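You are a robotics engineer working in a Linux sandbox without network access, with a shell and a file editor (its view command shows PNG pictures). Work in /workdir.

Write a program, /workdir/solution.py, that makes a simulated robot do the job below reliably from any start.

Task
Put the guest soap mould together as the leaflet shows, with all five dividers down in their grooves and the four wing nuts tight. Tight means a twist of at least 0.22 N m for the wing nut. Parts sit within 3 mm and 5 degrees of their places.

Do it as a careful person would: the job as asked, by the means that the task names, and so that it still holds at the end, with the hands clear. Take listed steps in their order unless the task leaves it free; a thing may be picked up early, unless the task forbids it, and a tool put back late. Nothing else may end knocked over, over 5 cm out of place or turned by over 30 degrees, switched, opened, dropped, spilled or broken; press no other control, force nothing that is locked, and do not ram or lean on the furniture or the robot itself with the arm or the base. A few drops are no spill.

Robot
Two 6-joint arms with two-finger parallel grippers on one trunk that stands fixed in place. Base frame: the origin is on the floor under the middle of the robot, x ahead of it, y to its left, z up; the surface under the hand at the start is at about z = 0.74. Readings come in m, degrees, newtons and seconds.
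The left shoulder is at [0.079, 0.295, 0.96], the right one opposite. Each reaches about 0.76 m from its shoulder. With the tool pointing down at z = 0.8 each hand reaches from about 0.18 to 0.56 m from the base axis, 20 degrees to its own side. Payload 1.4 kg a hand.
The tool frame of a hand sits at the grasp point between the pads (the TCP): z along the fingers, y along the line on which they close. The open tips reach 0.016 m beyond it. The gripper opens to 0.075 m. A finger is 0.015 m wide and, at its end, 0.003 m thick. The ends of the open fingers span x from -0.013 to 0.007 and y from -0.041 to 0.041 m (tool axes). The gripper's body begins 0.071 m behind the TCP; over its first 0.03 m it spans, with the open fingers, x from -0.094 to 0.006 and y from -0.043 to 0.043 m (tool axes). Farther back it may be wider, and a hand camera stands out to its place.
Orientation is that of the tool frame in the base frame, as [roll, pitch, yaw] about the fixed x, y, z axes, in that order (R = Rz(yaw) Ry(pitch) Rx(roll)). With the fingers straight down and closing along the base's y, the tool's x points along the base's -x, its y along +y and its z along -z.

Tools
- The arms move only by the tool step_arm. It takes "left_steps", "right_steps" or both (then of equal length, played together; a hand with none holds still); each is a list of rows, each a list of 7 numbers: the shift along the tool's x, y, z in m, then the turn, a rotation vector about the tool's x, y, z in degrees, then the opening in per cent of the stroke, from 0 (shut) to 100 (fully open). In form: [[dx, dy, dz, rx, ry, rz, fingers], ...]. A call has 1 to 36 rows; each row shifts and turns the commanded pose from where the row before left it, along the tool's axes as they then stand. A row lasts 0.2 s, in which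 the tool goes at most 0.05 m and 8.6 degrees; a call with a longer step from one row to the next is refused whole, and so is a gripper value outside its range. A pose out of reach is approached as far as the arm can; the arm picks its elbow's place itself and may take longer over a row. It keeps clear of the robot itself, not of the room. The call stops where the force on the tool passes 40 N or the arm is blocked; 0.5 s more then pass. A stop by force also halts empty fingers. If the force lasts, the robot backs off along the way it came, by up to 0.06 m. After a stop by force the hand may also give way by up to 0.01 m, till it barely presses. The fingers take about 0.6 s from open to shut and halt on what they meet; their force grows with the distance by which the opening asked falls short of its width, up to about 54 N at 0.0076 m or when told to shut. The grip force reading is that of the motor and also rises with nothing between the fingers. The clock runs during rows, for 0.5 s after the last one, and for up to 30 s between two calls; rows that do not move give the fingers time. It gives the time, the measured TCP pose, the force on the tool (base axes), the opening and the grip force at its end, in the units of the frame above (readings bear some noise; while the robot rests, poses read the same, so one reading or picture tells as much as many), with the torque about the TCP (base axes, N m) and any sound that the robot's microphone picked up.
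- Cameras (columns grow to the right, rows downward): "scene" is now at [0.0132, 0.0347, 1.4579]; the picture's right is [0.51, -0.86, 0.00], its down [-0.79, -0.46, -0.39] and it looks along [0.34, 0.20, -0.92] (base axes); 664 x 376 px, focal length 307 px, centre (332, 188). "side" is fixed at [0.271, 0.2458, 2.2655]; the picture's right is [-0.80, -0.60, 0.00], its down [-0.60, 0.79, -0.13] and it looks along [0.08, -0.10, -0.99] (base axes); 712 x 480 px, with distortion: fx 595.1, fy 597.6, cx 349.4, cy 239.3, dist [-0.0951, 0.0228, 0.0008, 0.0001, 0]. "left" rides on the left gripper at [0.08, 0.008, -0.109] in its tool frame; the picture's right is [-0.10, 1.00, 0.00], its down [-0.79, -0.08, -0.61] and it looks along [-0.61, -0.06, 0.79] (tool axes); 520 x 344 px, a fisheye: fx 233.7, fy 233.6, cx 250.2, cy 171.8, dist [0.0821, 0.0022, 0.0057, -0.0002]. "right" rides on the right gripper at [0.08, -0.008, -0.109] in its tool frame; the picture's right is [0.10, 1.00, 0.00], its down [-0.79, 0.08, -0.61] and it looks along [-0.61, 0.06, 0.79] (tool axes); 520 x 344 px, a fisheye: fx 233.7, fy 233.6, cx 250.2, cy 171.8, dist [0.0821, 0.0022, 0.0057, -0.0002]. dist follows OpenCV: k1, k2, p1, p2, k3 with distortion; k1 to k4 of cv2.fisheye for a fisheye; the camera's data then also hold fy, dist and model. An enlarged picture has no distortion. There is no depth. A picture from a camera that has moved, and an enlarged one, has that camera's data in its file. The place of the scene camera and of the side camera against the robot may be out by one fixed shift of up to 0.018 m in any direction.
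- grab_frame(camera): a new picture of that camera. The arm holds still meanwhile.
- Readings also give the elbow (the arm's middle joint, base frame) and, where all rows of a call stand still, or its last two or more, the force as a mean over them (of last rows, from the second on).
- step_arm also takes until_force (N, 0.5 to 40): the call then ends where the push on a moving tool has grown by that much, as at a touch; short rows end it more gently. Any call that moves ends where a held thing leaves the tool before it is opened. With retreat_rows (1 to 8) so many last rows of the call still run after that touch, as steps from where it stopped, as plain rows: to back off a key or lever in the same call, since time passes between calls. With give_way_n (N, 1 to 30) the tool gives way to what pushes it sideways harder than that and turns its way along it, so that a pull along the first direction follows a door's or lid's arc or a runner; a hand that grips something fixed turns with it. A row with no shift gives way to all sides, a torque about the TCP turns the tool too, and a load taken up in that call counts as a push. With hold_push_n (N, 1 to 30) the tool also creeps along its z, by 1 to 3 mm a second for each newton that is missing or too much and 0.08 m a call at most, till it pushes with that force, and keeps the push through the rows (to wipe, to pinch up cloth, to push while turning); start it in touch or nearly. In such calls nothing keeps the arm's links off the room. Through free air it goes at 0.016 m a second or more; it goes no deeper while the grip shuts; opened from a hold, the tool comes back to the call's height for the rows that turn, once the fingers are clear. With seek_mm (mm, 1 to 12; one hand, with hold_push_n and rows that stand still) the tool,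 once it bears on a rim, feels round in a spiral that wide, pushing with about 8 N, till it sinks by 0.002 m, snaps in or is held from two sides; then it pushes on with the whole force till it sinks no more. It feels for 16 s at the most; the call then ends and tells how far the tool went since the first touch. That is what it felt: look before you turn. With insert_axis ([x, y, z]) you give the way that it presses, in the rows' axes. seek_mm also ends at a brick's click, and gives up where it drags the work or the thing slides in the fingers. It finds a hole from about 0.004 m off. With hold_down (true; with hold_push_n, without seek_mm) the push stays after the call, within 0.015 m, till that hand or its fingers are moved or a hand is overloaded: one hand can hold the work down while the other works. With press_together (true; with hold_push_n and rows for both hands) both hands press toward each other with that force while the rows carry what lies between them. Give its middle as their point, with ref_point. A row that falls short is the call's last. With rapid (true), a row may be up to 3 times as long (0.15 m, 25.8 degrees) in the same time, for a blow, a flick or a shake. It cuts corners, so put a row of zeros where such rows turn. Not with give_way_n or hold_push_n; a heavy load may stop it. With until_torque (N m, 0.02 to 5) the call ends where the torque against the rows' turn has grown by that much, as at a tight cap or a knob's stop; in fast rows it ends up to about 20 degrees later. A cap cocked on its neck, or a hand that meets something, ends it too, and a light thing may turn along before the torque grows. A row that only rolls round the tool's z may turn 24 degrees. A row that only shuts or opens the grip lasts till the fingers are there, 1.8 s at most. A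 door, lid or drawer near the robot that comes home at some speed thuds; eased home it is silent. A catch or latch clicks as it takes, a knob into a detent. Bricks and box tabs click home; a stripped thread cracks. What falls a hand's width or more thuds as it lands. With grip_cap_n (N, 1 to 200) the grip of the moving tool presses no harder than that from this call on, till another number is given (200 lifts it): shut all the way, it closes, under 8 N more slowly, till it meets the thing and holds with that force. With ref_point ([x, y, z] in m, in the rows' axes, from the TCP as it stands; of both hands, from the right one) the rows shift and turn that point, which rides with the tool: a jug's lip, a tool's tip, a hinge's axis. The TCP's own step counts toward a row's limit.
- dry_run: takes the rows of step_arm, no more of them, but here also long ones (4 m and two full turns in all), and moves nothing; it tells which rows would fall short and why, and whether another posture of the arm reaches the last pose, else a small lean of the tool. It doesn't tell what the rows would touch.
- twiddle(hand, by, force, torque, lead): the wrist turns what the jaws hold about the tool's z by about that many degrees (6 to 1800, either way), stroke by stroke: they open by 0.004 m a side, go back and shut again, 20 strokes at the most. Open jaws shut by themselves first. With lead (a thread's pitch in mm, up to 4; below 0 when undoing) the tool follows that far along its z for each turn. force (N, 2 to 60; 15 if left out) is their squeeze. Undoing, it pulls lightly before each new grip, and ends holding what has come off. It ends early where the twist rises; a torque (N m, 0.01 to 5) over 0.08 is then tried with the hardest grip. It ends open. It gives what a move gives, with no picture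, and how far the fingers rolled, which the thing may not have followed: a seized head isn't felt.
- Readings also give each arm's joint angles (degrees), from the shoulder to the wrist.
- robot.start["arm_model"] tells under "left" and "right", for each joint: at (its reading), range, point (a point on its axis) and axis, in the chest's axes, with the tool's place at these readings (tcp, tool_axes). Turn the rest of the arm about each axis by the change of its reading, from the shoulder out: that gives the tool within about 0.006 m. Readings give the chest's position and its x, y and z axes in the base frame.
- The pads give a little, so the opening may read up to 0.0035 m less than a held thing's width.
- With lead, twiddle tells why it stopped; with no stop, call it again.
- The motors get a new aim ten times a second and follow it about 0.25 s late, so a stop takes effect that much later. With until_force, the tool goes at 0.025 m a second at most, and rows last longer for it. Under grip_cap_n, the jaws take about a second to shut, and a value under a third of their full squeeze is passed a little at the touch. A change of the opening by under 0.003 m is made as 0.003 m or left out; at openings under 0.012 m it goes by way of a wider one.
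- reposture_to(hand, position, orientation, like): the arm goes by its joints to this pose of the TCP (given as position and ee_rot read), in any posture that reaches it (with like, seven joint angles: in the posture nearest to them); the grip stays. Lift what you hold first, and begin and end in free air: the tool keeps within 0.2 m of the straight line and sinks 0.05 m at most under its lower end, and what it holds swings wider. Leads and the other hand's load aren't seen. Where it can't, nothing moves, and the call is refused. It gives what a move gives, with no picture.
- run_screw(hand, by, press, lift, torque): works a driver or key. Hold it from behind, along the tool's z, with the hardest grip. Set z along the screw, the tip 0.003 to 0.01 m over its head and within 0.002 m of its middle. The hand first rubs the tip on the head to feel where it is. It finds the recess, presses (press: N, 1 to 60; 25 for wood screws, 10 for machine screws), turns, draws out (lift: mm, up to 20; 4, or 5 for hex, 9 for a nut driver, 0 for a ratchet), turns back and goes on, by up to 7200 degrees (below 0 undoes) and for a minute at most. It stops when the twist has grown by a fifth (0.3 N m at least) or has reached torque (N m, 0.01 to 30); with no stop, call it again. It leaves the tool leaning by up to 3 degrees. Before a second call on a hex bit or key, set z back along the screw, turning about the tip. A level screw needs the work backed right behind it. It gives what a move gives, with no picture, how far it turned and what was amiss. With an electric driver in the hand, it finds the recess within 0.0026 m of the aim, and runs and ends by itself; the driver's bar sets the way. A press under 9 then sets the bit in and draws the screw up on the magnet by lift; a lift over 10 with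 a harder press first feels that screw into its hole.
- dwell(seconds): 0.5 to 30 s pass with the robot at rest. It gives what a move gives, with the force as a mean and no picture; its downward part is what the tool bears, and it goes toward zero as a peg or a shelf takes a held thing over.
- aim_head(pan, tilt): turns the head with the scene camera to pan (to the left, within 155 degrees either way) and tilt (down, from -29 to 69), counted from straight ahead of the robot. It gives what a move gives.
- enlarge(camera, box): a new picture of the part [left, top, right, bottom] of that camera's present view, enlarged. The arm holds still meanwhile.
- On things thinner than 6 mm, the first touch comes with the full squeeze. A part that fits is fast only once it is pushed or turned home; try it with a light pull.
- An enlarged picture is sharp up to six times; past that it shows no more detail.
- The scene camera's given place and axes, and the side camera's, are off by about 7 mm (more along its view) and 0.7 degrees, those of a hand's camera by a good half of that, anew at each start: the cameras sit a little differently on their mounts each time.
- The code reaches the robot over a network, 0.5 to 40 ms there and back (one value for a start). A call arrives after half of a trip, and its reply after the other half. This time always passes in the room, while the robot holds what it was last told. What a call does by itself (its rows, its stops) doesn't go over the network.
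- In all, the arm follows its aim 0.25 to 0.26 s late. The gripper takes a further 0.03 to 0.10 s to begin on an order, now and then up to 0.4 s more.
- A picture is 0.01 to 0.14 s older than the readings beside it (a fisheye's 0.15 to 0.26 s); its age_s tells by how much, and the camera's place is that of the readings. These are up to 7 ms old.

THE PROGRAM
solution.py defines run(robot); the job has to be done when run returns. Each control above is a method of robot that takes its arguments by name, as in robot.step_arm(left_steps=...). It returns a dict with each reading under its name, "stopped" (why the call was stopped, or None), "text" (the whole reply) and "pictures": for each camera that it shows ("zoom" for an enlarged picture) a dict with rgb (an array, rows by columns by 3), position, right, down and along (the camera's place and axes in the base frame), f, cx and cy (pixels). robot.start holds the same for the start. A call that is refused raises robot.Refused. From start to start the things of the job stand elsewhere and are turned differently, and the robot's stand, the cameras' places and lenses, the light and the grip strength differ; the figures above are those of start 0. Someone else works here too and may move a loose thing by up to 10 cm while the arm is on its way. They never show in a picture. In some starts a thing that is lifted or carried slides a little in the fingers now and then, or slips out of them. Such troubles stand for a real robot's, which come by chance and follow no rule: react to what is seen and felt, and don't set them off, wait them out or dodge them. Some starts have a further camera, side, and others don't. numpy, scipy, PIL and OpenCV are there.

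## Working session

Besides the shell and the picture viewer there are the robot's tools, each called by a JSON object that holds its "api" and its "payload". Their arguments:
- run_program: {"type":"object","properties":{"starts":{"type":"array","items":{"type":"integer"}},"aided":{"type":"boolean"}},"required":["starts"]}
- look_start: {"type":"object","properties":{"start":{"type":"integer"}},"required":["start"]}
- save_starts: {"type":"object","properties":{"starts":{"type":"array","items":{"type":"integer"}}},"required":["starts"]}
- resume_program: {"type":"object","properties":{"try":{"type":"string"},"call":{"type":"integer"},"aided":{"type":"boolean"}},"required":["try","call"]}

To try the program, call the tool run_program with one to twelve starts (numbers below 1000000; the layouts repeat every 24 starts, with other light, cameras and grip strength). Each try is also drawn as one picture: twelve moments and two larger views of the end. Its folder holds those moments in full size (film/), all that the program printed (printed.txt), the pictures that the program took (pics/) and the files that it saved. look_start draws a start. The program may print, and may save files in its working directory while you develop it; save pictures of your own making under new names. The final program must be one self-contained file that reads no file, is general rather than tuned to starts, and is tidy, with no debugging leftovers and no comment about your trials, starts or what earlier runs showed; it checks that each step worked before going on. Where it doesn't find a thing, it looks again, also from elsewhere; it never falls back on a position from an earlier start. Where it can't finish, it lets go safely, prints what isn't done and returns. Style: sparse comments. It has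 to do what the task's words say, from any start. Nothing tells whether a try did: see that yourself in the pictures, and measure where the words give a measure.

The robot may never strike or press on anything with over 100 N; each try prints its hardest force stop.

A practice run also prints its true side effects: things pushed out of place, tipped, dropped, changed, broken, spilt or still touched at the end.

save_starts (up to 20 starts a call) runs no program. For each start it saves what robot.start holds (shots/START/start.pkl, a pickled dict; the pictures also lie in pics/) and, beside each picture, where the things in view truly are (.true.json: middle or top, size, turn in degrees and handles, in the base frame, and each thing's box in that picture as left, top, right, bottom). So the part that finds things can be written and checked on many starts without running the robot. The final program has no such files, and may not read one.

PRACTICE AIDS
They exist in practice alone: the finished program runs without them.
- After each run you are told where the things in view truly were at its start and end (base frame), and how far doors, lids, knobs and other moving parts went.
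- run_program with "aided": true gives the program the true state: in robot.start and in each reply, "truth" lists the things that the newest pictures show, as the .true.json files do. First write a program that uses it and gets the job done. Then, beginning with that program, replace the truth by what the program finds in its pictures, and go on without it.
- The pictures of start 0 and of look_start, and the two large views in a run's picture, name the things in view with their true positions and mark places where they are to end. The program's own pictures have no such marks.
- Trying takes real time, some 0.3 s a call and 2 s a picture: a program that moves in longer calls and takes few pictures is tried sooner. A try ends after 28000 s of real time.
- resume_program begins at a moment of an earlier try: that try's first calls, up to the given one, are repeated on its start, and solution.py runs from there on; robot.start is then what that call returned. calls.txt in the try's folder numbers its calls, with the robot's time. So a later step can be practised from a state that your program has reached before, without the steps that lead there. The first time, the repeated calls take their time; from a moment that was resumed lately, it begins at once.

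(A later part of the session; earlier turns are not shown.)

View /workdir/pics/m.jpg

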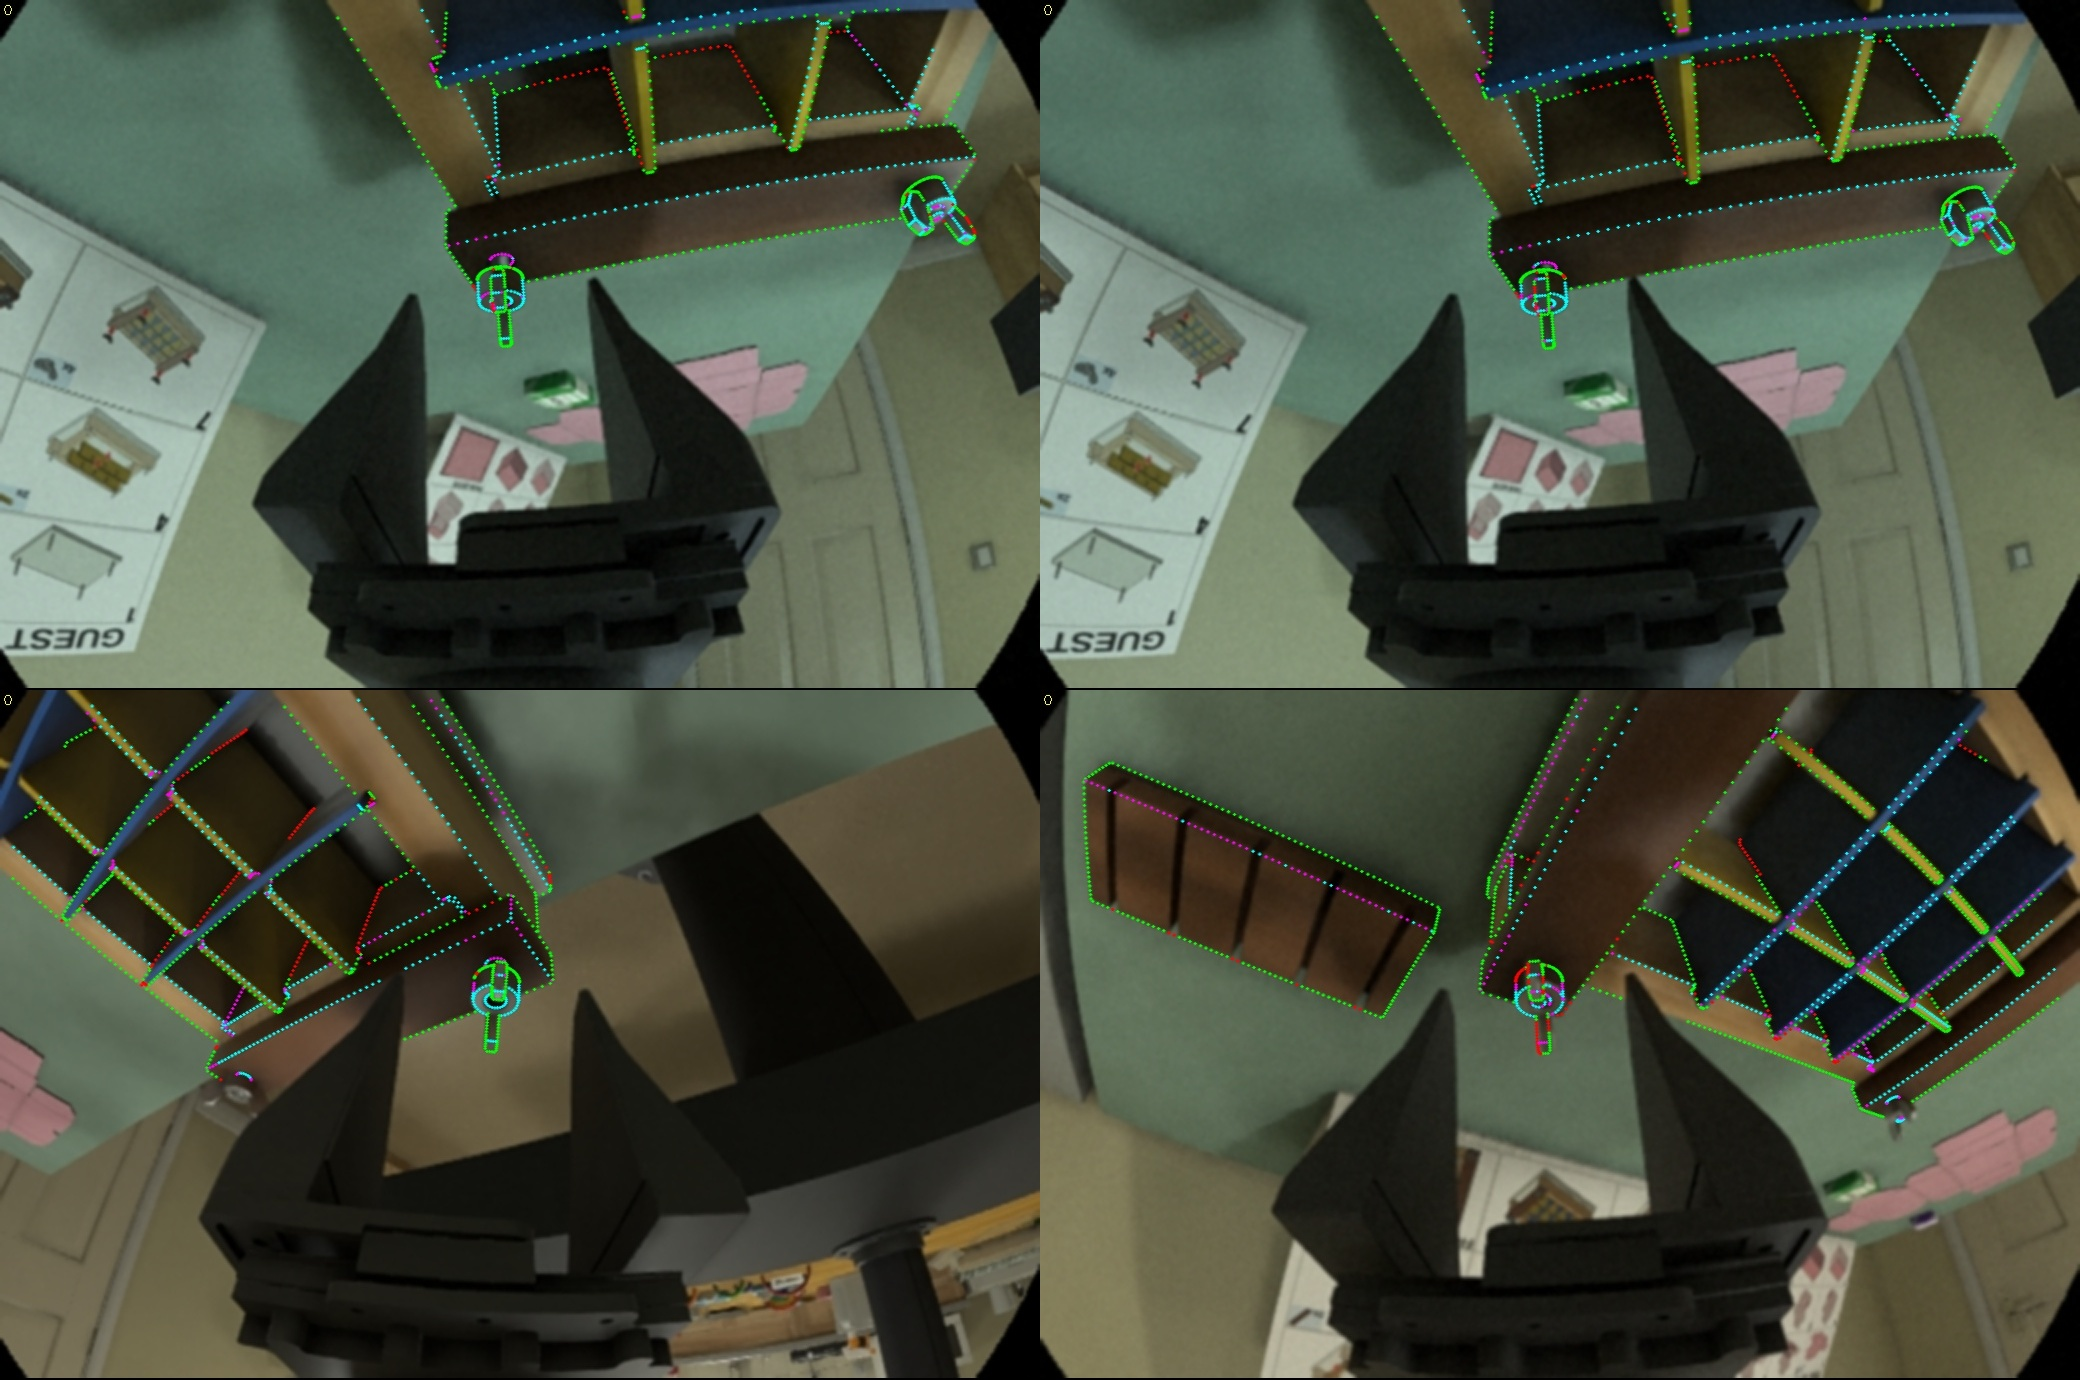

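```bash
cd /workdir && sed -n 536,560p runs/035_start43/log.txt | cut -c1-200; echo; sed -n 640,680p runs/035_start45/log.txt | cut -c1-200; echo; sed -n 42,66p runs/035_start44/log.txt | cut -c1-200; sed -n 585,600p runs/035_start44/log.txt | cut -c1-200; echo; sed -n 72,90p runs/035_start46/log.txt | cut -c1-200
```

```text
1892  625 checkpoint
1893  625 MOVE nut RELAY l c5.3 dx12 l-42
1903  629   . fit111 l [ 0.1  1.3  0.3 -0.  -0.2 -0.1] ra:0.74/107 nu:0.54/131
1904  629   . fit112 l [-0.1  0.4 -0.4  0.1  0.1  0.1] ra:0.82/117 nu:0.83/210
1904  629   confirm nut 0.83/210 across 0.81/348
1910  632    reach [  2.61 -10.23  -6.81  -0.89  -0.05  -0.3 ] [  2.92 -10.04  -5.44  -0.37  -0.14  -0.16] [ 0.2 -0.4 -0.4]
1912  634   . fit113 l [ 0.6  1.7 -0.3  0.   0.  -0.1] ba:0.77/24 ra:0.63/110 nu:0.90/216
1912  634   . fit114 l [ 0.1  0.1 -0.1  0.  -0.  -0. ] ba:0.77/24 ra:0.63/110 nu:0.91/218
1912  634   confirm nut 0.91/218 across 0.85/322
1915  637    reach [ -1.23  -9.51 -13.51   0.52   0.33  -0.23] [ -1.74  -7.82 -15.2    0.31   0.04  -0.21] [ 0.5  0.7 -0.7]
1915  637 TROUBLE the fingers do not get round the wing nut
1920  641 TROUBLE the left arm does not follow
1938  655   review base 0.7851851851851852
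1938  655   review rack 0.9261363636363636
1940  655 STOCK [] [('nut', [0.627, 0.041])]
1940  655 checkpoint
1942  655 MOVE nut RELAY l c7.6 dx12 l-36 tip0/34
1956  660   . fit115 l [ 1.2  1.1  0.5  0.1 -0.1 -0.1] ra:1.00/86 nu:0.54/135
1957  660   . fit116 l [ 0.1  0.2 -0.4 -0.   0.  -0. ] ra:1.00/86 nu:0.80/199
1957  660   confirm nut 0.80/199 across 0.82/338
1959  661    reach [-1.58 -0.26 -0.91 -0.2   0.22 -0.09] [-1.58 -0.26 -0.91 -0.2   0.22 -0.09] [-5.2  0.4  0.1]
1961  664   . fit117 l [ 0.4 -0.1 -0.2  0.1  0.  -0. ] ra:0.77/82 nu:0.81/204
1962  664   . fit118 l [ 0.   0.1 -0.2  0.   0.1 -0. ] ra:0.78/83 nu:0.80/202
1962  664   confirm nut 0.80/202 across 0.83/363
1963  665    reach [ 0.23  0.28  0.12 -0.01  0.1  -0.1 ] [ 0.23  0.28  0.12 -0.01  0.1  -0.1 ] [-2.3 -0.5  0.7]

2316  749 checkpoint
2317  749 MOVE nut>3 l c2.3 dx0 l0
2335  754   . fit131 l [ 0.7  1.   0.3  0.2 -0.2  0.3] ba:0.93/96 lo:0.83/20 lo:0.89/83 ba:0.75/41 ra:0.86/102 nu:0.82/101 nu:0.84/196
2336  754   . fit132 l [ 0.   0.1  0.1  0.  -0.1  0. ] ba:0.90/93 lo:0.79/19 lo:0.89/80 ba:0.71/40 ra:0.86/102 nu:0.78/96 nu:0.83/195
2336  754   confirm nut 0.83/195 across 0.87/329
2339  755    reach [-2.31  0.11  2.67 -0.22  0.19 -0.51] [-2.31  0.11  2.67 -0.22  0.19 -0.51] [ 1.8 -2.1  0.6]
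2343  758   . fit133 l [ 0.6 -0.   0.1  0.1 -0.1  0.1] ba:0.93/56 lo:0.56/9 lo:0.88/70 ba:0.84/41 ra:0.86/106 nu:0.81/94 nu:0.85/191
2343  758   . fit134 l [ 0.  -0.   0.1  0.  -0.1  0. ] ba:0.92/55 lo:0.56/9 lo:0.86/70 ba:0.84/41 ra:0.86/106 nu:0.82/95 nu:0.85/191
2343  758   confirm nut 0.85/191 across 0.84/312
2357  761    reach [-1.93  0.31 -7.96 -0.12 -0.17 -0.29] [-1.4  -0.48 -8.34 -0.03 -0.33 -0.2 ] [-2.4  0.7  3.8]
2357  761 TROUBLE the fingers do not get round the wing nut
2376  775   review base 0.6779661016949152
2376  775   review rack 0.9375
2379  775 STOCK [] [('nut', [0.382, -0.13])]
2379  775 checkpoint
2380  775 MOVE nut>3 l c3.2 dx0 l0
2393  780   . fit135 l [-0.3 -0.3  0.5  0.1 -0.2  0. ] ba:0.93/98 lo:0.79/19 lo:0.96/85 ba:0.75/41 ra:0.90/108 nu:0.79/96 nu:0.90/210
2395  780   . fit136 l [ 0.   0.   0.1  0.  -0.   0. ] ba:0.93/98 lo:0.88/21 lo:0.98/83 ba:0.75/45 ra:0.90/108 nu:0.79/97 nu:0.90/211
2395  780   confirm nut 0.90/211 across 0.87/332
2398  781    reach [-0.14 -0.89  3.42 -0.1   0.29 -0.3 ] [-0.14 -0.89  3.42 -0.1   0.29 -0.3 ] [ 2.4 -1.   0.3]
2401  784   . fit137 l [-0.  -0.1  0.2  0.  -0.1  0. ] ba:0.90/52 lo:0.91/72 ba:0.94/46 ra:0.89/108 nu:0.79/90 nu:0.88/198
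2402  784   . fit138 l [-0.  -0.   0.1  0.  -0.   0. ] ba:0.92/54 lo:0.90/71 ba:0.94/46 ra:0.89/108 nu:0.78/89 nu:0.89/199
2402  784   confirm nut 0.89/199 across 0.89/331
2419  787    reach [-2.62 -1.52 -6.89  0.28 -0.72 -0.13] [-0.94 -1.   -7.59  0.35 -0.39 -0.02] [-0.1  0.   4.9]
2419  787 TROUBLE the fingers do not get round the wing nut
2439  801   review base 0.6627148784825133
2439  801   review rack 0.9431818181818182
2442  801 STOCK [] [('nut', [0.381, -0.129])]
2442  801 checkpoint
2447  801 MOVE nut RELAY r c3.8 dx0 l-12
2459  805   . fit139 r [-0.1 -0.7 -0.3  0.1 -0.1 -0. ] ba:0.71/47 lo:0.75/18 lo:0.91/68 ba:0.69/38 ra:0.94/146 nu:0.75/158
2461  805   . fit140 r [ 0.   0.   0.1  0.  -0.  -0. ] ba:0.67/45 lo:0.75/18 lo:0.90/66 ba:0.64/39 ra:0.94/146 nu:0.74/156
2461  805   confirm nut 0.74/156 across 0.80/276
2463  806    reach [ 0.46 -0.4  -0.21  0.05  0.05  0.02] [ 0.46 -0.4  -0.21  0.05  0.05  0.02] [0.  0.2 0.1]
2466  809   . fit141 r [-0.2 -0.2  0.1 -0.  -0.1  0. ] ba:0.59/37 lo:0.89/56 ba:0.75/33 ra:0.95/149 nu:0.79/180
2467  809   . fit142 r [-0.  -0.   0.1  0.  -0.  -0. ] ba:0.57/36 lo:0.89/56 ba:0.75/33 ra:0.95/149 nu:0.79/179
2467  809   confirm nut 0.79/179 across 0.82/293
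2468  810    reach [-0.14 -0.2   0.34 -0.   -0.13  0.01] [-0.14 -0.2   0.34 -0.   -0.13  0.01] [ 1.1 -0.7  1.5]
2470  811 took nut [-0.14 -0.    0.34 -0.   -0.13  0.  ] width 0.0138 55.9
2480  816   . fit143 r [-0.  -0.1  0.4 -0.1  0.   0. ] ba:0.95/94 lo:0.63/29 ba:0.60/52 ra:1.00/46 nu:0.82/108 nu:0.85/166
2480  816   .    held change [ 0.28 -0.03  0.51  0.12  0.03  0.25] sd [0.52 0.08 0.54 0.31 0.47 0.2 ] 0.85/166

 281   54 set down [ 0.46 -0.09  1.03 -0.2   0.07 -0.04]
 282   56 checkpoint
 295   56 MOVE nut RELAY l c4.1 dx0 l-12
 307   60   . fit10 l [ 0.8  0.3  0.8  0.2 -0.2  0.2] ba:0.94/299 lo:0.94/73 ba:0.85/70 ba:0.99/108 ra:0.85/44 ye:0.85/17 bl:0.89/24 bl:0.73/24 bl:0.89/75 nu:0.42/48 nu:0.43/90
 312   60   . fit11 l [-0.   0.1 -0.   0.  -0.   0.1] ba:0.94/299 lo:0.95/76 ba:0.86/71 ba:0.99/108 ra:0.85/44 ye:0.90/18 bl:0.93/25 bl:0.73/24 bl:0.88/74 nu:0.46/53 nu:0.82/191
 312   60   confirm nut 0.82/191 across 0.87/373
 314   61    reach [-0.24  1.19 -0.41 -0.07  0.05 -0.18] [-0.24  1.19 -0.41 -0.07  0.05 -0.18] [ 0.4 -0.5  1.6]
 319   64   . fit12 l [-0.3 -0.2  0.1 -0.1 -0.   0. ] ba:0.73/141 ba:0.87/113 ba:1.00/108 ye:0.79/31 nu:0.54/52 nu:0.88/199
 321   64   . fit13 l [-0.   0.   0.1  0.  -0.   0. ] ba:0.73/140 ba:0.87/113 ba:1.00/108 ye:0.77/30 nu:0.52/50 nu:0.89/201
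 321   64   confirm nut 0.89/201 across 0.92/325
 326   67    reach [-1.56  1.32 -8.15 -0.27  0.02 -0.23] [-1.67  2.09 -7.97 -1.01  0.01 -0.43] [-3.2  1.8  6.5]
 326   67 TROUBLE the fingers do not get round the wing nut
 340   80   review base 0.8610354223433242
 340   80   review rack 0.7658592848904268
 343   80 STOCK [] [('long', [0.51, 0.409]), ('long', [0.479, 0.472]), ('short', [0.316, 0.505]), ('short', [0.44, 0.562]), ('bar', [0.323, 0.044]), ('bar', [0.394, -0.041]), ('nut', [0.293, 0.273]), 
 343   80 checkpoint
 363   80 MOVE nut RELAY l c4.4 dx-1 l-15
 376   84   . fit14 l [ 0.4 -0.3 -0.2 -0.2 -0.1  0. ] ba:0.98/57 ba:0.98/108 ba:1.00/47 ra:1.00/30 ye:0.88/29 ye:0.93/83 bl:0.94/15 bl:1.00/76 nu:0.88/225
 377   84   . fit15 l [ 0.   0.  -0.1  0.   0.   0. ] ba:0.98/57 ba:0.98/108 ba:1.00/47 ra:1.00/30 ye:0.88/29 ye:0.93/83 bl:0.53/9 bl:0.99/75 nu:0.87/223
 377   84   confirm nut 0.87/223 across 0.87/383
 380   86    reach [ 0.38 -3.38  3.69  0.09 -0.03 -0.29] [ 0.68 -0.2   3.01  0.07 -0.04 -0.2 ] [-0.2  1.2 -1.4]
 383   88   . fit16 l [-0.9  0.   0.6  0.1 -0.   0. ] ba:0.98/56 ba:0.95/97 ba:0.80/36 ra:1.00/26 ye:0.96/26 ye:0.98/80 bl:0.98/64 nu:0.72/43 nu:0.91/232
 384   88   . fit17 l [-0.1 -0.   0.1 -0.  -0.   0. ] ba:0.98/56 ba:0.95/97 ba:0.80/36 ra:1.00/26 ye:0.96/26 ye:0.98/80 bl:0.98/64 nu:0.76/44 nu:0.90/231
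 384   88   confirm nut 0.90/231 across 0.90/398
 385   89    reach [-0.67 -1.    1.04  0.03 -0.04  0.14] [-0.67 -1.    1.04  0.03 -0.04  0.14] [ 1.6 -0.1 -0.5]
2000  693   . fit121 l [-0.3  0.3  0.8  0.  -0.1 -0. ] lo:0.94/146 sh:0.50/15 ba:0.98/116 ye:0.96/93 bl:0.93/41 bl:1.00/45 bl:0.75/33 nu:0.39/59
2001  693   . fit122 l [-0.   0.1 -0.1  0.  -0.   0. ] lo:0.93/144 sh:0.50/15 ba:0.99/113 ye:0.96/93 bl:0.93/41 bl:1.00/45 bl:0.73/32 nu:0.80/173
2001  693   placed nut [-0.81 -0.35 -9.1 ] [ 0.88  0.16  1.91  0.26 -0.16 20.19]
2001  693 checkpoint
2002  693 MOVE nut>0 l c2.8 dx0 l-20
2010  697   . fit123 l [-0.5  0.1  0.1 -0.2 -0.3  0. ] ba:0.94/246 lo:0.94/117 lo:0.83/54 ba:0.19/4 ba:0.81/108 ye:0.91/50 bl:0.35/9 bl:0.44/8 bl:0.74/23 nu:0.12/28 nu:0.80/86
2012  697   . fit124 l [ 0.   0.1 -0.   0.   0.  -0. ] ba:0.95/248 lo:0.95/116 lo:0.71/52 ba:0.14/3 ba:0.83/111 ye:0.93/57 bl:0.37/10 bl:0.47/8 bl:0.68/21 nu:0.22/55 nu:0.83/79
2012  697   confirm nut 0.22/55 across 0.26/108
2012  697 TROUBLE the wing nut is not where it was
2027  710   review base 0.7592814371257485
2027  710   review rack 0.8920454545454546
2030  710 STOCK [] [('nut', [0.31, 0.297])]
2030  710 checkpoint
2032  710 MOVE nut RELAY l c5.4 dx12 l-28
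2043  714   . fit125 l [-0.7 -0.5  0.6 -0.2 -0.2 -0.2] ba:0.96/295 lo:1.00/79 lo:0.92/22 ba:0.38/14 ba:0.64/67 ye:0.73/24 ye:0.32/10 bl:0.40/10 bl:0.25/5 nu:0.96/54 nu:0.80/182
2045  714   . fit126 l [-0.1 -0.1  0.1 -0.1  0.  -0.1] ba:0.96/295 lo:1.00/101 lo:0.90/26 ba:0.38/14 ba:0.65/67 ye:0.76/25 ye:0.42/13 bl:0.40/10 bl:0.26/5 nu:0.93/51 nu:0.85/198

 348   88   TRUE-model nut before [1.3 0.9 0.8 0.9 0.9 0.  0.1] after [0.7 1.  0.3 0.4 0.3 0.  0.5]
 349   89    reach [ 0.08  0.3   0.64  0.13 -0.01 -0.15] [ 0.08  0.3   0.64  0.13 -0.01 -0.15] [-0.9  2.   1. ]
 351   91 set down [ 0.8  -1.83 -0.32 -0.21 -0.29 -0.09]
 353   93 checkpoint
 369   93 MOVE nut RELAY l c9.9 dx12 l-48 tip-10/34
 383   98   . fit18 l [ 0.3 -2.  -1.4 -0.5 -0.2 -0.3] ba:0.68/145 ra:0.78/21 ye:0.79/81 ye:0.55/24 nu:0.13/33
 384   98   . fit19 l [-0.  -0.  -0.1 -0.1 -0.   0. ] ba:0.67/143 ra:0.78/21 ye:0.81/83 ye:0.55/24 nu:0.22/50
 384   98   confirm nut 0.22/50 across 0.25/98
 384   98 TROUBLE the wing nut is not where it was
 401  111   review base 0.989100817438692
 401  111   review rack 0.8293515358361775
 410  111 STOCK [] [('long', [0.476, 0.35]), ('long', [0.558, 0.418]), ('short', [0.527, 0.489]), ('short', [0.32, 0.51]), ('bar', [0.276, -0.1]), ('bar', [0.291, 0.395]), ('nut', [0.414, -0.08]), ('n
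 410  111 checkpoint
 453  114   . fit20 l [ 0.2  0.7  0.2 -0.   0.1  0.1] ba:0.97/317 lo:0.63/114 ra:0.58/11 ye:0.95/36 ye:0.84/61 bl:0.67/55 bl:0.40/37 bl:0.54/62
 453  114   confirm base 0.97/317 across 0.83/272
 454  115    reach [ 1.04 -0.41  0.35 -0.15  0.    0.01] [ 1.04 -0.41  0.35 -0.15  0.    0.01] [-1.3  1.4  0.8]
 455  116    reach [ 0.2  -0.21 -0.54 -0.09  0.03  0.37] [ 0.2  -0.21 -0.54 -0.09  0.03  0.37] [ 0.5 -0.8  0.5]
 461  119 dragged [-85.89  26.88  -0.18] [-76.52  25.78   1.1 ] width 0.0053 force [ 4.33 -1.71  0.89]
 469  124   . fit21 l [-0.3  1.4  1.1 -0.1 -0.  -0.2] ba:0.96/273 lo:0.61/166 ba:0.97/112 ba:1.00/36 ra:0.70/16 ye:1.00/27 ye:0.75/55 bl:0.53/36 bl:0.56/49 bl:0.64/70
```

```bash
cd /workdir && sed -n 572,612p runs/035_start65/log.txt | cut -c1-200; grep -n "MOVE\|TROUBLE\|STOCK\|PLACE" runs/035_start65/log.txt | sed -n 24,70p | cut -c1-170
```

```text
2051  699      extra 8 [ -0.34  -0.36 -11.08] 124.4 [-1.17 -0.98  0.34] [-0.04  0.02  0.3 ] 0.0127
2054  700      extra 12 [ -0.14  -0.41 -10.95] 128.4 [-0.1   0.29  1.61] [-0.2   0.08  0.37] 0.0129
2057  701      extra 16 [ -0.25  -0.22 -11.18] 131.8 [-0.63 -0.27  1.29] [-0.07 -0.09  0.42] 0.0129
2059  702      extra 20 [ -0.3   -0.2  -11.16] 135.7 [-2.1  -1.49  0.12] [-0.04  0.    0.44] 0.0129
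2068  708   . fit116 r [ 1.1  0.4 -0.6 -0.  -0.  -0.1] lo:0.96/150 ba:0.88/84 ra:0.80/136 ye:0.94/73 bl:0.71/15 bl:0.62/20 bl:1.00/22 nu:0.52/78
2069  708   . fit117 r [ 0.1 -0.  -0.  -0.  -0.   0. ] lo:0.95/124 ba:0.90/84 ra:0.93/133 ye:0.94/73 bl:0.71/15 bl:0.78/21 bl:1.00/22 nu:0.86/192
2069  708   placed nut [-0.56  0.64 -9.46] [-0.82  0.35  1.55 -0.2   0.02 25.67]
2069  708 checkpoint
2071  708 MOVE nut>2 l c3.3 dx0 l-20
2090  714   . fit118 l [ 1.5  0.8 -0.2 -0.   0.   0.1] ba:0.96/145 lo:0.85/61 lo:0.47/27 ba:0.69/47 ba:0.62/18 ra:0.82/69 ye:0.83/67 bl:0.24/8 bl:0.33/7 bl:0.26/5 nu:0.50/62 nu:0.92/198 nu:0.87/106
2092  714   . fit119 l [ 0.1  0.  -0.   0.  -0.   0. ] ba:0.96/144 lo:0.83/59 lo:0.47/26 ba:0.69/46 ba:0.61/17 ra:0.80/67 ye:0.85/84 bl:0.42/14 bl:0.29/6 bl:0.32/6 nu:0.46/58 nu:0.84/186 nu:0.87/105
2092  714   confirm nut 0.84/186 across 0.87/309
2094  715    reach [ 0.72 -0.5   1.55 -0.04 -0.11  0.  ] [ 0.72 -0.5   1.55 -0.04 -0.11  0.  ] [ 0.2 -0.2 -0.1]
2097  718   . fit120 l [ 0.8  0.8 -0.2 -0.3 -0.   0.2] ba:0.95/125 lo:0.83/39 lo:0.27/7 ba:0.69/40 ba:0.55/12 ra:0.81/46 ye:0.25/13 bl:0.86/19 bl:0.50/10 bl:0.74/14 nu:0.50/62 nu:0.89/200 nu:0.95/119
2098  718   . fit121 l [ 0.  -0.   0.1 -0.  -0.   0. ] ba:0.95/126 lo:0.83/39 lo:0.31/8 ba:0.68/40 ba:0.55/12 ra:0.81/46 ye:0.27/13 bl:0.87/20 bl:0.48/10 bl:0.74/14 nu:0.52/65 nu:0.89/200 nu:0.96/120
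2098  718   confirm nut 0.89/200 across 0.91/324
2101  719   ! step_arm stopped in row 3 (left hand): the force on the tool passed its limit at 40 N (the readings are from after the stop); the commanded pose is now the mea
2101  719 TROUBLE stopped in row 3 (left hand): the force on the tool passed its limit at 40 N (the readings are from after the stop); the commanded pose is now the measured one
2116  733   review base 0.7553260167850226
2116  733   review rack 0.9540229885057471
2119  733 STOCK [] [('nut', [0.398, -0.252]), ('nut', [0.412, -0.149])]
2119  733 checkpoint
2122  733 MOVE nut RELAY r c4.9 dx0 l-12
2132  737   . fit122 r [ 1.4 -0.2 -0.5  0.1  0.1  0.2] ra:0.89/137 nu:0.55/115
2133  737   . fit123 r [ 0.1  0.   0.2  0.  -0.1 -0. ] ra:0.90/138 nu:0.81/170
2133  737   confirm nut 0.81/170 across 0.84/288
2138  740    reach [ 6.83 -0.51  2.1  -0.59  0.12 -0.28] [ 3.48 -0.    1.33 -0.3   0.23  0.1 ] [-0.2 -0.1 -0.8]
2140  742   . fit124 r [-0.4  0.   0.6 -0.  -0.1 -0.1] ra:0.94/122 nu:0.86/192
2141  742   . fit125 r [-0.  -0.   0.2  0.  -0.  -0. ] ra:0.94/122 nu:0.85/191
2141  742   confirm nut 0.85/191 across 0.87/308
2142  743    reach [ 1.06  0.14  0.41 -0.29  0.15 -0.  ] [ 1.06  0.14  0.41 -0.29  0.15 -0.  ] [ 0.1 -0.3  1.9]
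2143  744 took nut [ 1.06  0.    0.41 -0.    0.15 -0.  ] width 0.0137 58.4
2150  749   . fit126 r [ 0.6 -0.9  0.7 -0.2  0.2  0. ] lo:0.57/26 ba:0.68/44 ye:0.67/20 ye:0.50/15 bl:0.88/29 nu:0.76/13 nu:0.96/193 nu:0.62/80
2150  749   .    held change [ 0.11 -0.03  0.65  0.07  0.43  0.55] sd [0.47 0.07 0.48 0.31 0.44 0.2 ] 0.96/193
2150  749   study [0. 1. 0.] across 0.94/273
2150  749   TRUE-model nut before [-2.   2.   1.   0.8  0.7  0.   0.4] after [-2.1  2.1  0.4  0.2 -0.   0.   0.8]
2152  750    reach [ 1.47  1.29  0.29 -0.25  0.25 -0.04] [ 1.47  1.29  0.29 -0.25  0.25 -0.04] [0.2 0.6 1.2]
2154  752 set down [-0.69  1.36 -0.28  0.36  0.23  0.15]
2156  754 checkpoint
2157  754 MOVE nut>3 l c2.0 dx0 l-20
2172  760   . fit127 l [-0.7 -0.5  0.  -0.3 -0.1  0.1] ba:0.86/83 ra:0.94/101 nu:0.48/53 nu:0.64/68 nu:0.83/184 nu:0.61/73
589:2101  719 TROUBLE stopped in row 3 (left hand): the force on the tool passed its limit at 40 N (the readings are from after the stop); the commanded pose is now the m
592:2119  733 STOCK [] [('nut', [0.398, -0.252]), ('nut', [0.412, -0.149])]
594:2122  733 MOVE nut RELAY r c4.9 dx0 l-12
611:2157  754 MOVE nut>3 l c2.0 dx0 l-20
679:2419  840 MOVE nut RELAY r c4.5 dx12 l-20
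697:2469  861 MOVE nut>2 l c2.1 dx0 l-20
705:2494  872 TROUBLE the wing nut is not where it was
708:2513  886 STOCK [] [('nut', [0.396, -0.146])]
710:2514  886 MOVE nut>2 l c2.9 dx0 l-20
718:2535  895 TROUBLE the wing nut is not where it was
721:2554  909 STOCK [] [('nut', [0.396, -0.145])]
723:2555  909 MOVE nut>2 l c3.6 dx0 l-20
731:2576  918 TROUBLE the wing nut is not where it was
734:2597  932 STOCK [] [('nut', [0.396, -0.144])]
736:2600  932 MOVE nut>2 l c4.4 dx0 l-20
740:2614  937 TROUBLE the wing nut is not where it was
743:2637  951 STOCK [] [('nut', [0.397, -0.145])]
745:2640  951 MOVE nut RELAY r c4.4 dx12 l-20
762:2697  971 MOVE nut RELAY r c4.4 dx12 l-20
780:2739  991 MOVE nut RELAY r c4.5 dx12 l-20
798:2784 1011 MOVE nut RELAY r c4.5 dx12 l-20
816:2829 1031 MOVE nut RELAY r c4.5 dx12 l-20
833:2877 1052 MOVE nut RELAY r c4.5 dx12 l-20
850:2923 1074 MOVE nut RELAY r c4.5 dx12 l-20
867:2966 1094 MOVE nut RELAY r c4.5 dx12 l-20
885:3008 1114 MOVE nut RELAY r c4.5 dx12 l-20
903:3047 1134 MOVE nut RELAY r c4.8 dx12 l-20
920:3085 1154 MOVE nut RELAY r c4.5 dx0 l-12
937:3131 1175 MOVE nut RELAY r c4.4 dx0 l-12
954:3169 1195 MOVE nut RELAY r c4.4 dx0 l-12
971:3207 1215 MOVE nut RELAY r c4.4 dx0 l-12
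988:3241 1235 MOVE nut RELAY r c4.4 dx0 l-12
1005:3276 1255 MOVE nut RELAY r c4.4 dx0 l-12
1022:3311 1275 MOVE nut RELAY r c4.4 dx0 l-12
1039:3348 1295 MOVE nut RELAY r c4.4 dx0 l-12
1056:3387 1315 MOVE nut RELAY r c4.4 dx0 l-12
1073:3425 1335 MOVE nut RELAY r c4.4 dx0 l-12
1090:3464 1355 MOVE nut RELAY r c4.4 dx0 l-12
1107:3502 1376 MOVE nut RELAY r c4.4 dx0 l-12
1124:3538 1396 MOVE nut RELAY r c4.4 dx0 l-12
1141:3576 1417 MOVE nut RELAY r c4.4 dx0 l-12
1158:3616 1437 MOVE nut RELAY r c4.4 dx0 l-12
1175:3656 1458 MOVE nut RELAY r c4.4 dx0 l-12
1192:3691 1479 MOVE nut RELAY r c4.4 dx0 l-12
1209:3724 1499 MOVE nut RELAY r c4.4 dx0 l-12
1226:3758 1519 MOVE nut RELAY r c4.4 dx0 l-12
1243:3794 1539 MOVE nut RELAY r c4.4 dx0 l-12
```

```bash
cd /workdir && cat > dev/mos.py <<'E'
import cv2,numpy as np,sys
ims=[]
for a in sys.argv[2:]:
    r,n=a.split(':'); f=f'/workdir/runs/{r}/fit{int(n):03d}.jpg' if n.isdigit() else f'/workdir/runs/{r}/{n}'
    i=cv2.imread(f); s=min(1000/i.shape[1],560/i.shape[0]); i=cv2.resize(i,None,fx=s,fy=s,interpolation=cv2.INTER_AREA); c=np.zeros((560,1000,3),np.uint8); c[:i.shape[0],:i.shape[1]]=i[:560,:1000]; ims.append(c)
k=int(sys.argv[1])
while len(ims)%k: ims.append(ims[0]*0)
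cv2.imwrite('/workdir/pics/m.jpg',np.vstack([np.hstack(ims[i:i+k]) for i in range(0,len(ims),k)]))
E
python3 dev/mos.py 2 035_start65:121 035_start45:134 035_start44:13 035_start43:114 035_start44:124 035_start46:19
```

```text
(no output)
```

View /workdir/pics/m.jpg

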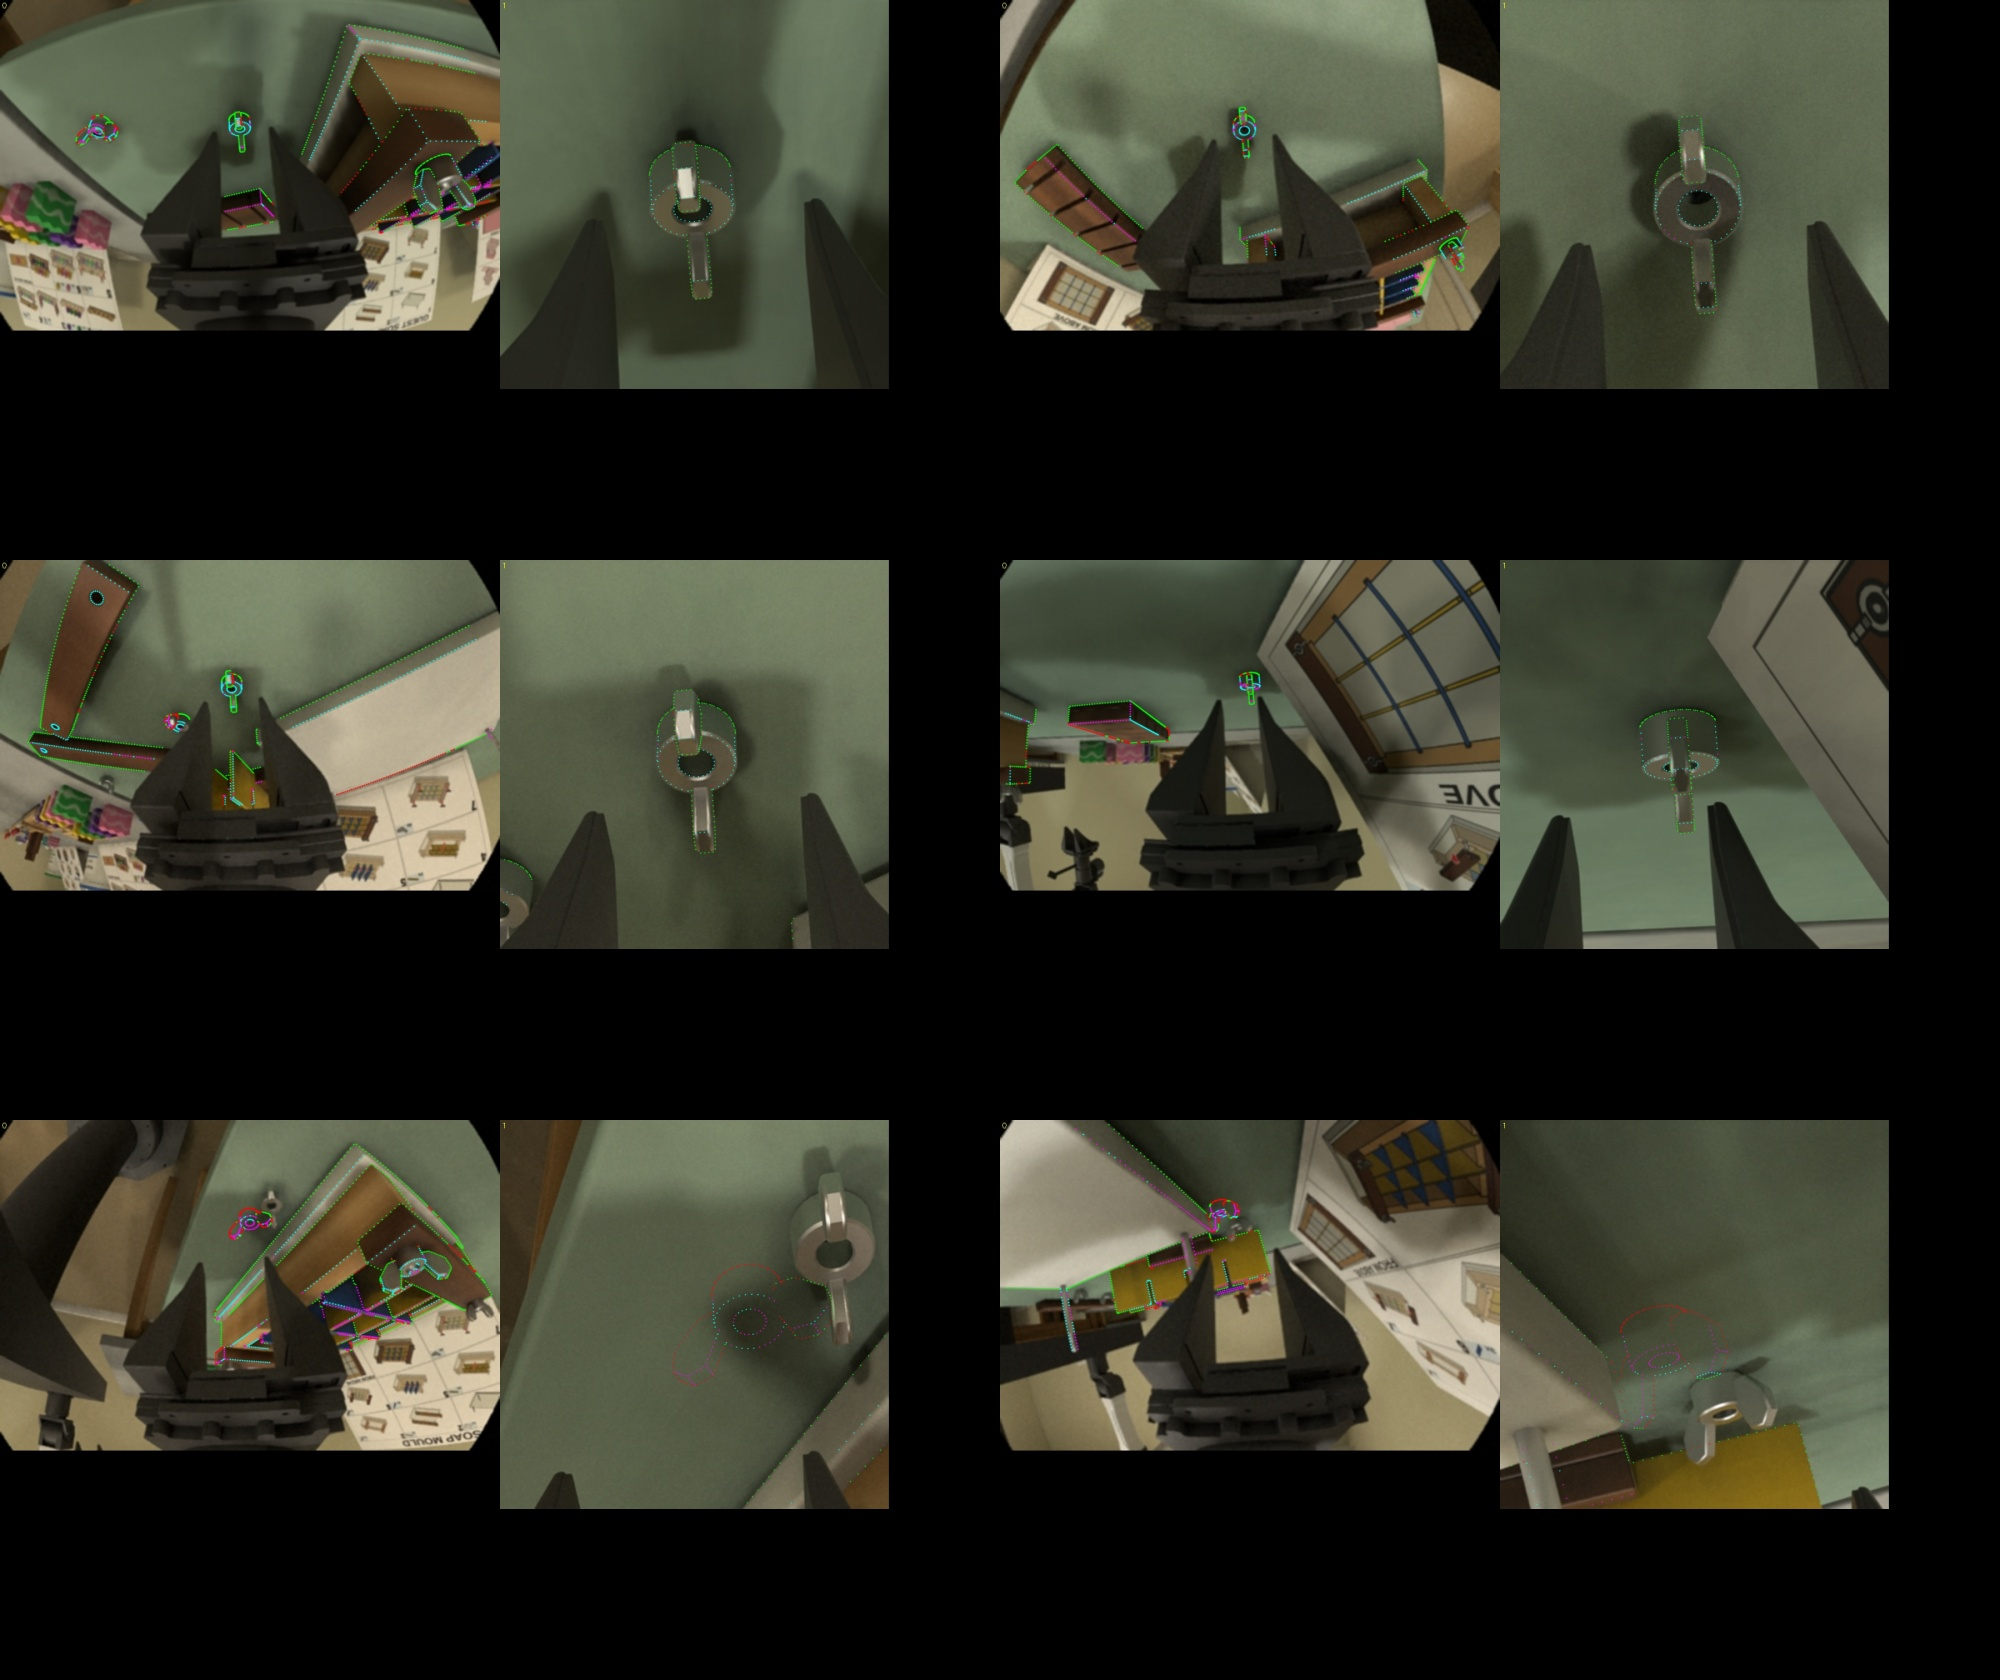

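```bash
cd /workdir && cat dev/cp.py && cat dev/lib.py | head -40 && cat src/d_chain.py && sed -n 1,60p src/g_survey.py
```

```text
import os,tempfile,sys
def from_cp(run,n):
    global START
    os.chdir(tempfile.mkdtemp()); exec(open('/workdir/dev/aid.py').read(),globals()); START=int(run.split('start')[1].split('_')[0])
    class R: start=None; Refused=Exception
    globals()['log']=lambda *a: print(*a)
    return restore(R(),f'/workdir/runs/{run}/cp{n}.pkl')
import glob,pickle,json,sys,os,time
for _f in sorted(glob.glob('/workdir/src/*.py')): exec(compile(open(_f).read(),_f,'exec'))
sys.path.insert(0,'/workdir/dev')
from mos import mosaic
np.set_printoptions(precision=2,suppress=True,linewidth=200)
def truth(s):
    T={}
    for f in glob.glob(f'/workdir/shots/{s%24}/pics/*.true.json'):
        for t in json.load(open(f))['things']: T[(t['name'],tuple(t['centre']))]=t
    return [T[k] for k in sorted(T)]
KEY={'mould base':'base','long mould wall':'long','short mould wall':'short','clamp bar':'bar','long divider':'yellow','short divider':'blue','wing nut':'nut'}
def true_parts(things,S):
    out=[]
    for t in things:
        k=KEY[t['name']]
        if k in S: out.append(Node(flat(*t['centre'][:2],t['yaw']*DEG,t['foot_top_z'][0]),S[k]))
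    return out
def draw(fit,picture,z=2):
    im=cv2.resize(np.clip(picture.rgb,0,255).astype(np.uint8),None,fx=z,fy=z,interpolation=cv2.INTER_CUBIC)
    for m in fit.matches:
        if m['picture'] is not picture: continue
        uv=picture.project(apply(inv(m['view'].camera.world)@m['part'].world,m['X']))
        ok=(m['worth']>0.15)&(np.abs(m['error'])<np.hypot(0.8,0.5*MM*m['scale']))
        for p,o,r in zip(uv,ok,m['rim']):
            cv2.circle(im,tuple(int(v) for v in ((p+0.5)*z-0.5)*16),16,((0,255,0) if r else (0,255,255)) if o else ((255,0,0) if r else (255,0,255)),-1,cv2.LINE_AA,4)
    return im
PAL=np.array([(0,90,0),(120,120,120),(255,170,80),(130,40,20),(255,255,0),(0,80,255),(255,0,255),(255,255,255),(0,0,0),(0,0,0)],np.float32)
def classmap(p):
    c=p.classify(p.rgb).copy(); c[...,GREY]-=c[...,WHITE]+c[...,BLACK]; c[...,STEEL]=0
    return np.clip(c@PAL,0,255).astype(np.uint8)
def add_rack(parts,S):
    dv=[p for p in parts if 'divider' in p.shape.name]
    c=np.mean([p.T[:3,3] for p in dv],0); parts.append(Node(flat(c[0],c[1],yaw_of(dv[0].T)),S['rack'])); return parts
def group_shots(o):
    G=[]
    for tag,r,p in o:
        if p.get('model')=='fisheye': G.append([p])
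        else: G[-1].append(p)
    return G
S=SHAPES


# ---------------------------------------------------------------- kinematics

def reading_pose(reply, hand):
    return pose(Rotation.from_euler("xyz", reply[hand + "_ee_rot"], degrees=True).as_matrix(), reply[hand + "_position"])


class Chain:
    """One arm's geometry. The angles are swing, shoulder, elbow (0 when straight), wrist pitch, wrist roll and twist."""

    def __init__(self, start, hand):
        model, used = start["arm_model"][hand], [0, 1, 3, 4, 5, 6]
        chest = np.array(start["chest position"])
        P, last = np.array(model["point"])[used] + chest, unit(np.array(model["axis"][6]))
        tool = pose(nearest_rotation(np.array(model["tool_axes"]).T), chest + model["tcp"])
        wrist = P[5] + last * ((P[4] - P[5]) @ last)
        self.root = np.r_[P[0, :2], P[1, 2]]
        self.offset = np.linalg.norm(P[1, :2] - P[0, :2])
        self.links = np.linalg.norm(np.diff([P[1], P[2], P[3], wrist], axis=0), axis=1)
        self.hand = -apply(inv(tool), wrist) * (1, 0, 1)
        self.limits = np.radians(model["range"])[used]
        self.limits[1:4] += (self.angles(tool) - np.radians(model["at"])[used])[1:4, None]
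        self.limits[[0, 4, 5]] -= self.limits[[0, 4, 5]].mean(1, keepdims=True)

    def frames(self, q):
        """The tool's pose, and a point and the axis of each joint."""
        out, side = np.array([np.cos(q[0]), np.sin(q[0]), 0]), np.array([-np.sin(q[0]), np.cos(q[0]), 0])
        pitch = np.cumsum(q[1:4])
        steps = self.links[:, None] * (np.outer(np.sin(pitch), out) + np.outer(np.cos(pitch), UP))
        P = np.cumsum(np.vstack([self.root, self.offset * out, steps, np.zeros(3)]), 0)
        W = rot(q[0] * UP) @ rot((0, pitch[2], 0))
        R = W @ rot((q[4], 0, 0)) @ rot(q[5] * UP)
        return pose(R, P[5] + R @ self.hand), P, np.array([UP, side, side, side, W[:, 0], R[:, 2]])

    def pose(self, q):
        return self.frames(q)[0]

    def solve(self, T):
        """The angles for any number of poses, and how much reach is left over in metres."""
        R = T[..., :3, :3]
        wrist = T[..., :3, 3] - R @ self.hand - self.root
        swing = np.arctan2(wrist[..., 1], wrist[..., 0])
        c, s = np.cos(swing)[..., None], np.sin(swing)[..., None]
        out, side = c * R[..., 0, :] + s * R[..., 1, :], c * R[..., 1, :] - s * R[..., 0, :]
        pitch = np.arctan2(out[..., 2], R[..., 2, 2]) % (2 * np.pi)
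        a, b, w = self.links
        r = np.hypot(wrist[..., 0], wrist[..., 1]) - self.offset - w * np.sin(pitch)
        z = wrist[..., 2] - w * np.cos(pitch)
        elbow = np.arccos(np.clip((r * r + z * z - a * a - b * b) / (2 * a * b), -1, 1))
        shoulder = np.arctan2(r, z) - np.arctan2(b * np.sin(elbow), a + b * np.cos(elbow))
        q = [swing, shoulder, elbow, pitch - shoulder - elbow, -np.arcsin(np.clip(side[..., 2], -1, 1)),
             np.arctan2(side[..., 0], side[..., 1])]
        return np.stack(q, -1), a + b - np.hypot(r, z)

    def angles(self, T):
        return self.solve(T)[0]


# ---------------------------------------------------------------- the view from the head

CELL = 2 * MM
CORNER = np.array([-0.1, -0.6])
CELLS = CORNER + CELL * np.moveaxis(np.mgrid[:560, :750], 0, -1)
COUNTS = dict(base=1, long=2, short=2, yellow=2, blue=3, bar=2, nut=4)
SLIDING = sigmas(4, 4, 0.01, 0.01, 0.01, 3)


def lookup(image, X):
    index = ((X[..., :2] - CORNER) / CELL + 0.5).astype(int)
    return image[np.clip(index[..., 0], 0, image.shape[0] - 1), np.clip(index[..., 1], 0, image.shape[1] - 1)]


def fill(image, uv, value):
    cv2.fillConvexPoly(image, cv2.convexHull((np.clip(uv, -9999, 9999) * 16).astype(np.int32)), value, shift=4)


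def paint(image, X, value):
    fill(image, (X[:, 1::-1] - CORNER[::-1]) / CELL, value)


def disc(radius):
    n = int(round(radius / CELL))
    return (np.hypot(*np.mgrid[-n:n + 1, -n:n + 1]) <= n + 0.45).astype(np.uint8)


def depth_inside(mask):
    return cv2.distanceTransform(mask.astype(np.uint8), cv2.DIST_L2, 5) * CELL


def rectangles(field, length, width, most=6):
    """Flat poses at which a rectangle of this size best matches the field, with their scores."""
    every = 1 + int(width / 0.04)
    seeds = CELLS[::every, ::every][field[::every, ::every] > 0.4]
    seeds = seeds[::1 + len(seeds) // 6000]
    if not len(seeds):
        return []
    xs, out = np.linspace(-0.47, 0.47, 12) * length, 3 * MM + every * CELL
    inner = [(x, y * max(width / 2 - CELL * every, 0)) for x in xs for y in (-1, 1)]
    sides = [(x, y * (width / 2 + out)) for x in xs for y in (-1, 1)]
    ends = [(x * (length / 2 + out), y * width) for x in (-1, 1) for y in (-0.3, 0, 0.3)]
    points = np.array(inner + sides + ends)
    weights = np.r_[[1 / 24] * 24, [-0.6 / 24] * 24, [-0.4 / 6] * 6]
    yaws = np.arange(0, 180, 3 if width > 8 * MM else 1.5) * DEG
    scores = np.array([lookup(field, seeds[:, None] + points @ rot(yaw * UP)[:2, :2].T) @ weights for yaw in yaws])
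    yaws, scores = yaws[scores.argmax(0)], scores.max(0)
    found = []
    while len(found) < most and scores.max() > 0.3:
        k = scores.argmax()
        T = flat(*seeds[k], yaws[k])
        found.append((T, scores[k]))
        local = np.abs((seeds - seeds[k]) @ T[:2, :2])
        scores[(local[:, 0] < 0.6 * length) & (local[:, 1] < width / 2 + out)] = 0
    return found


class Survey:
```

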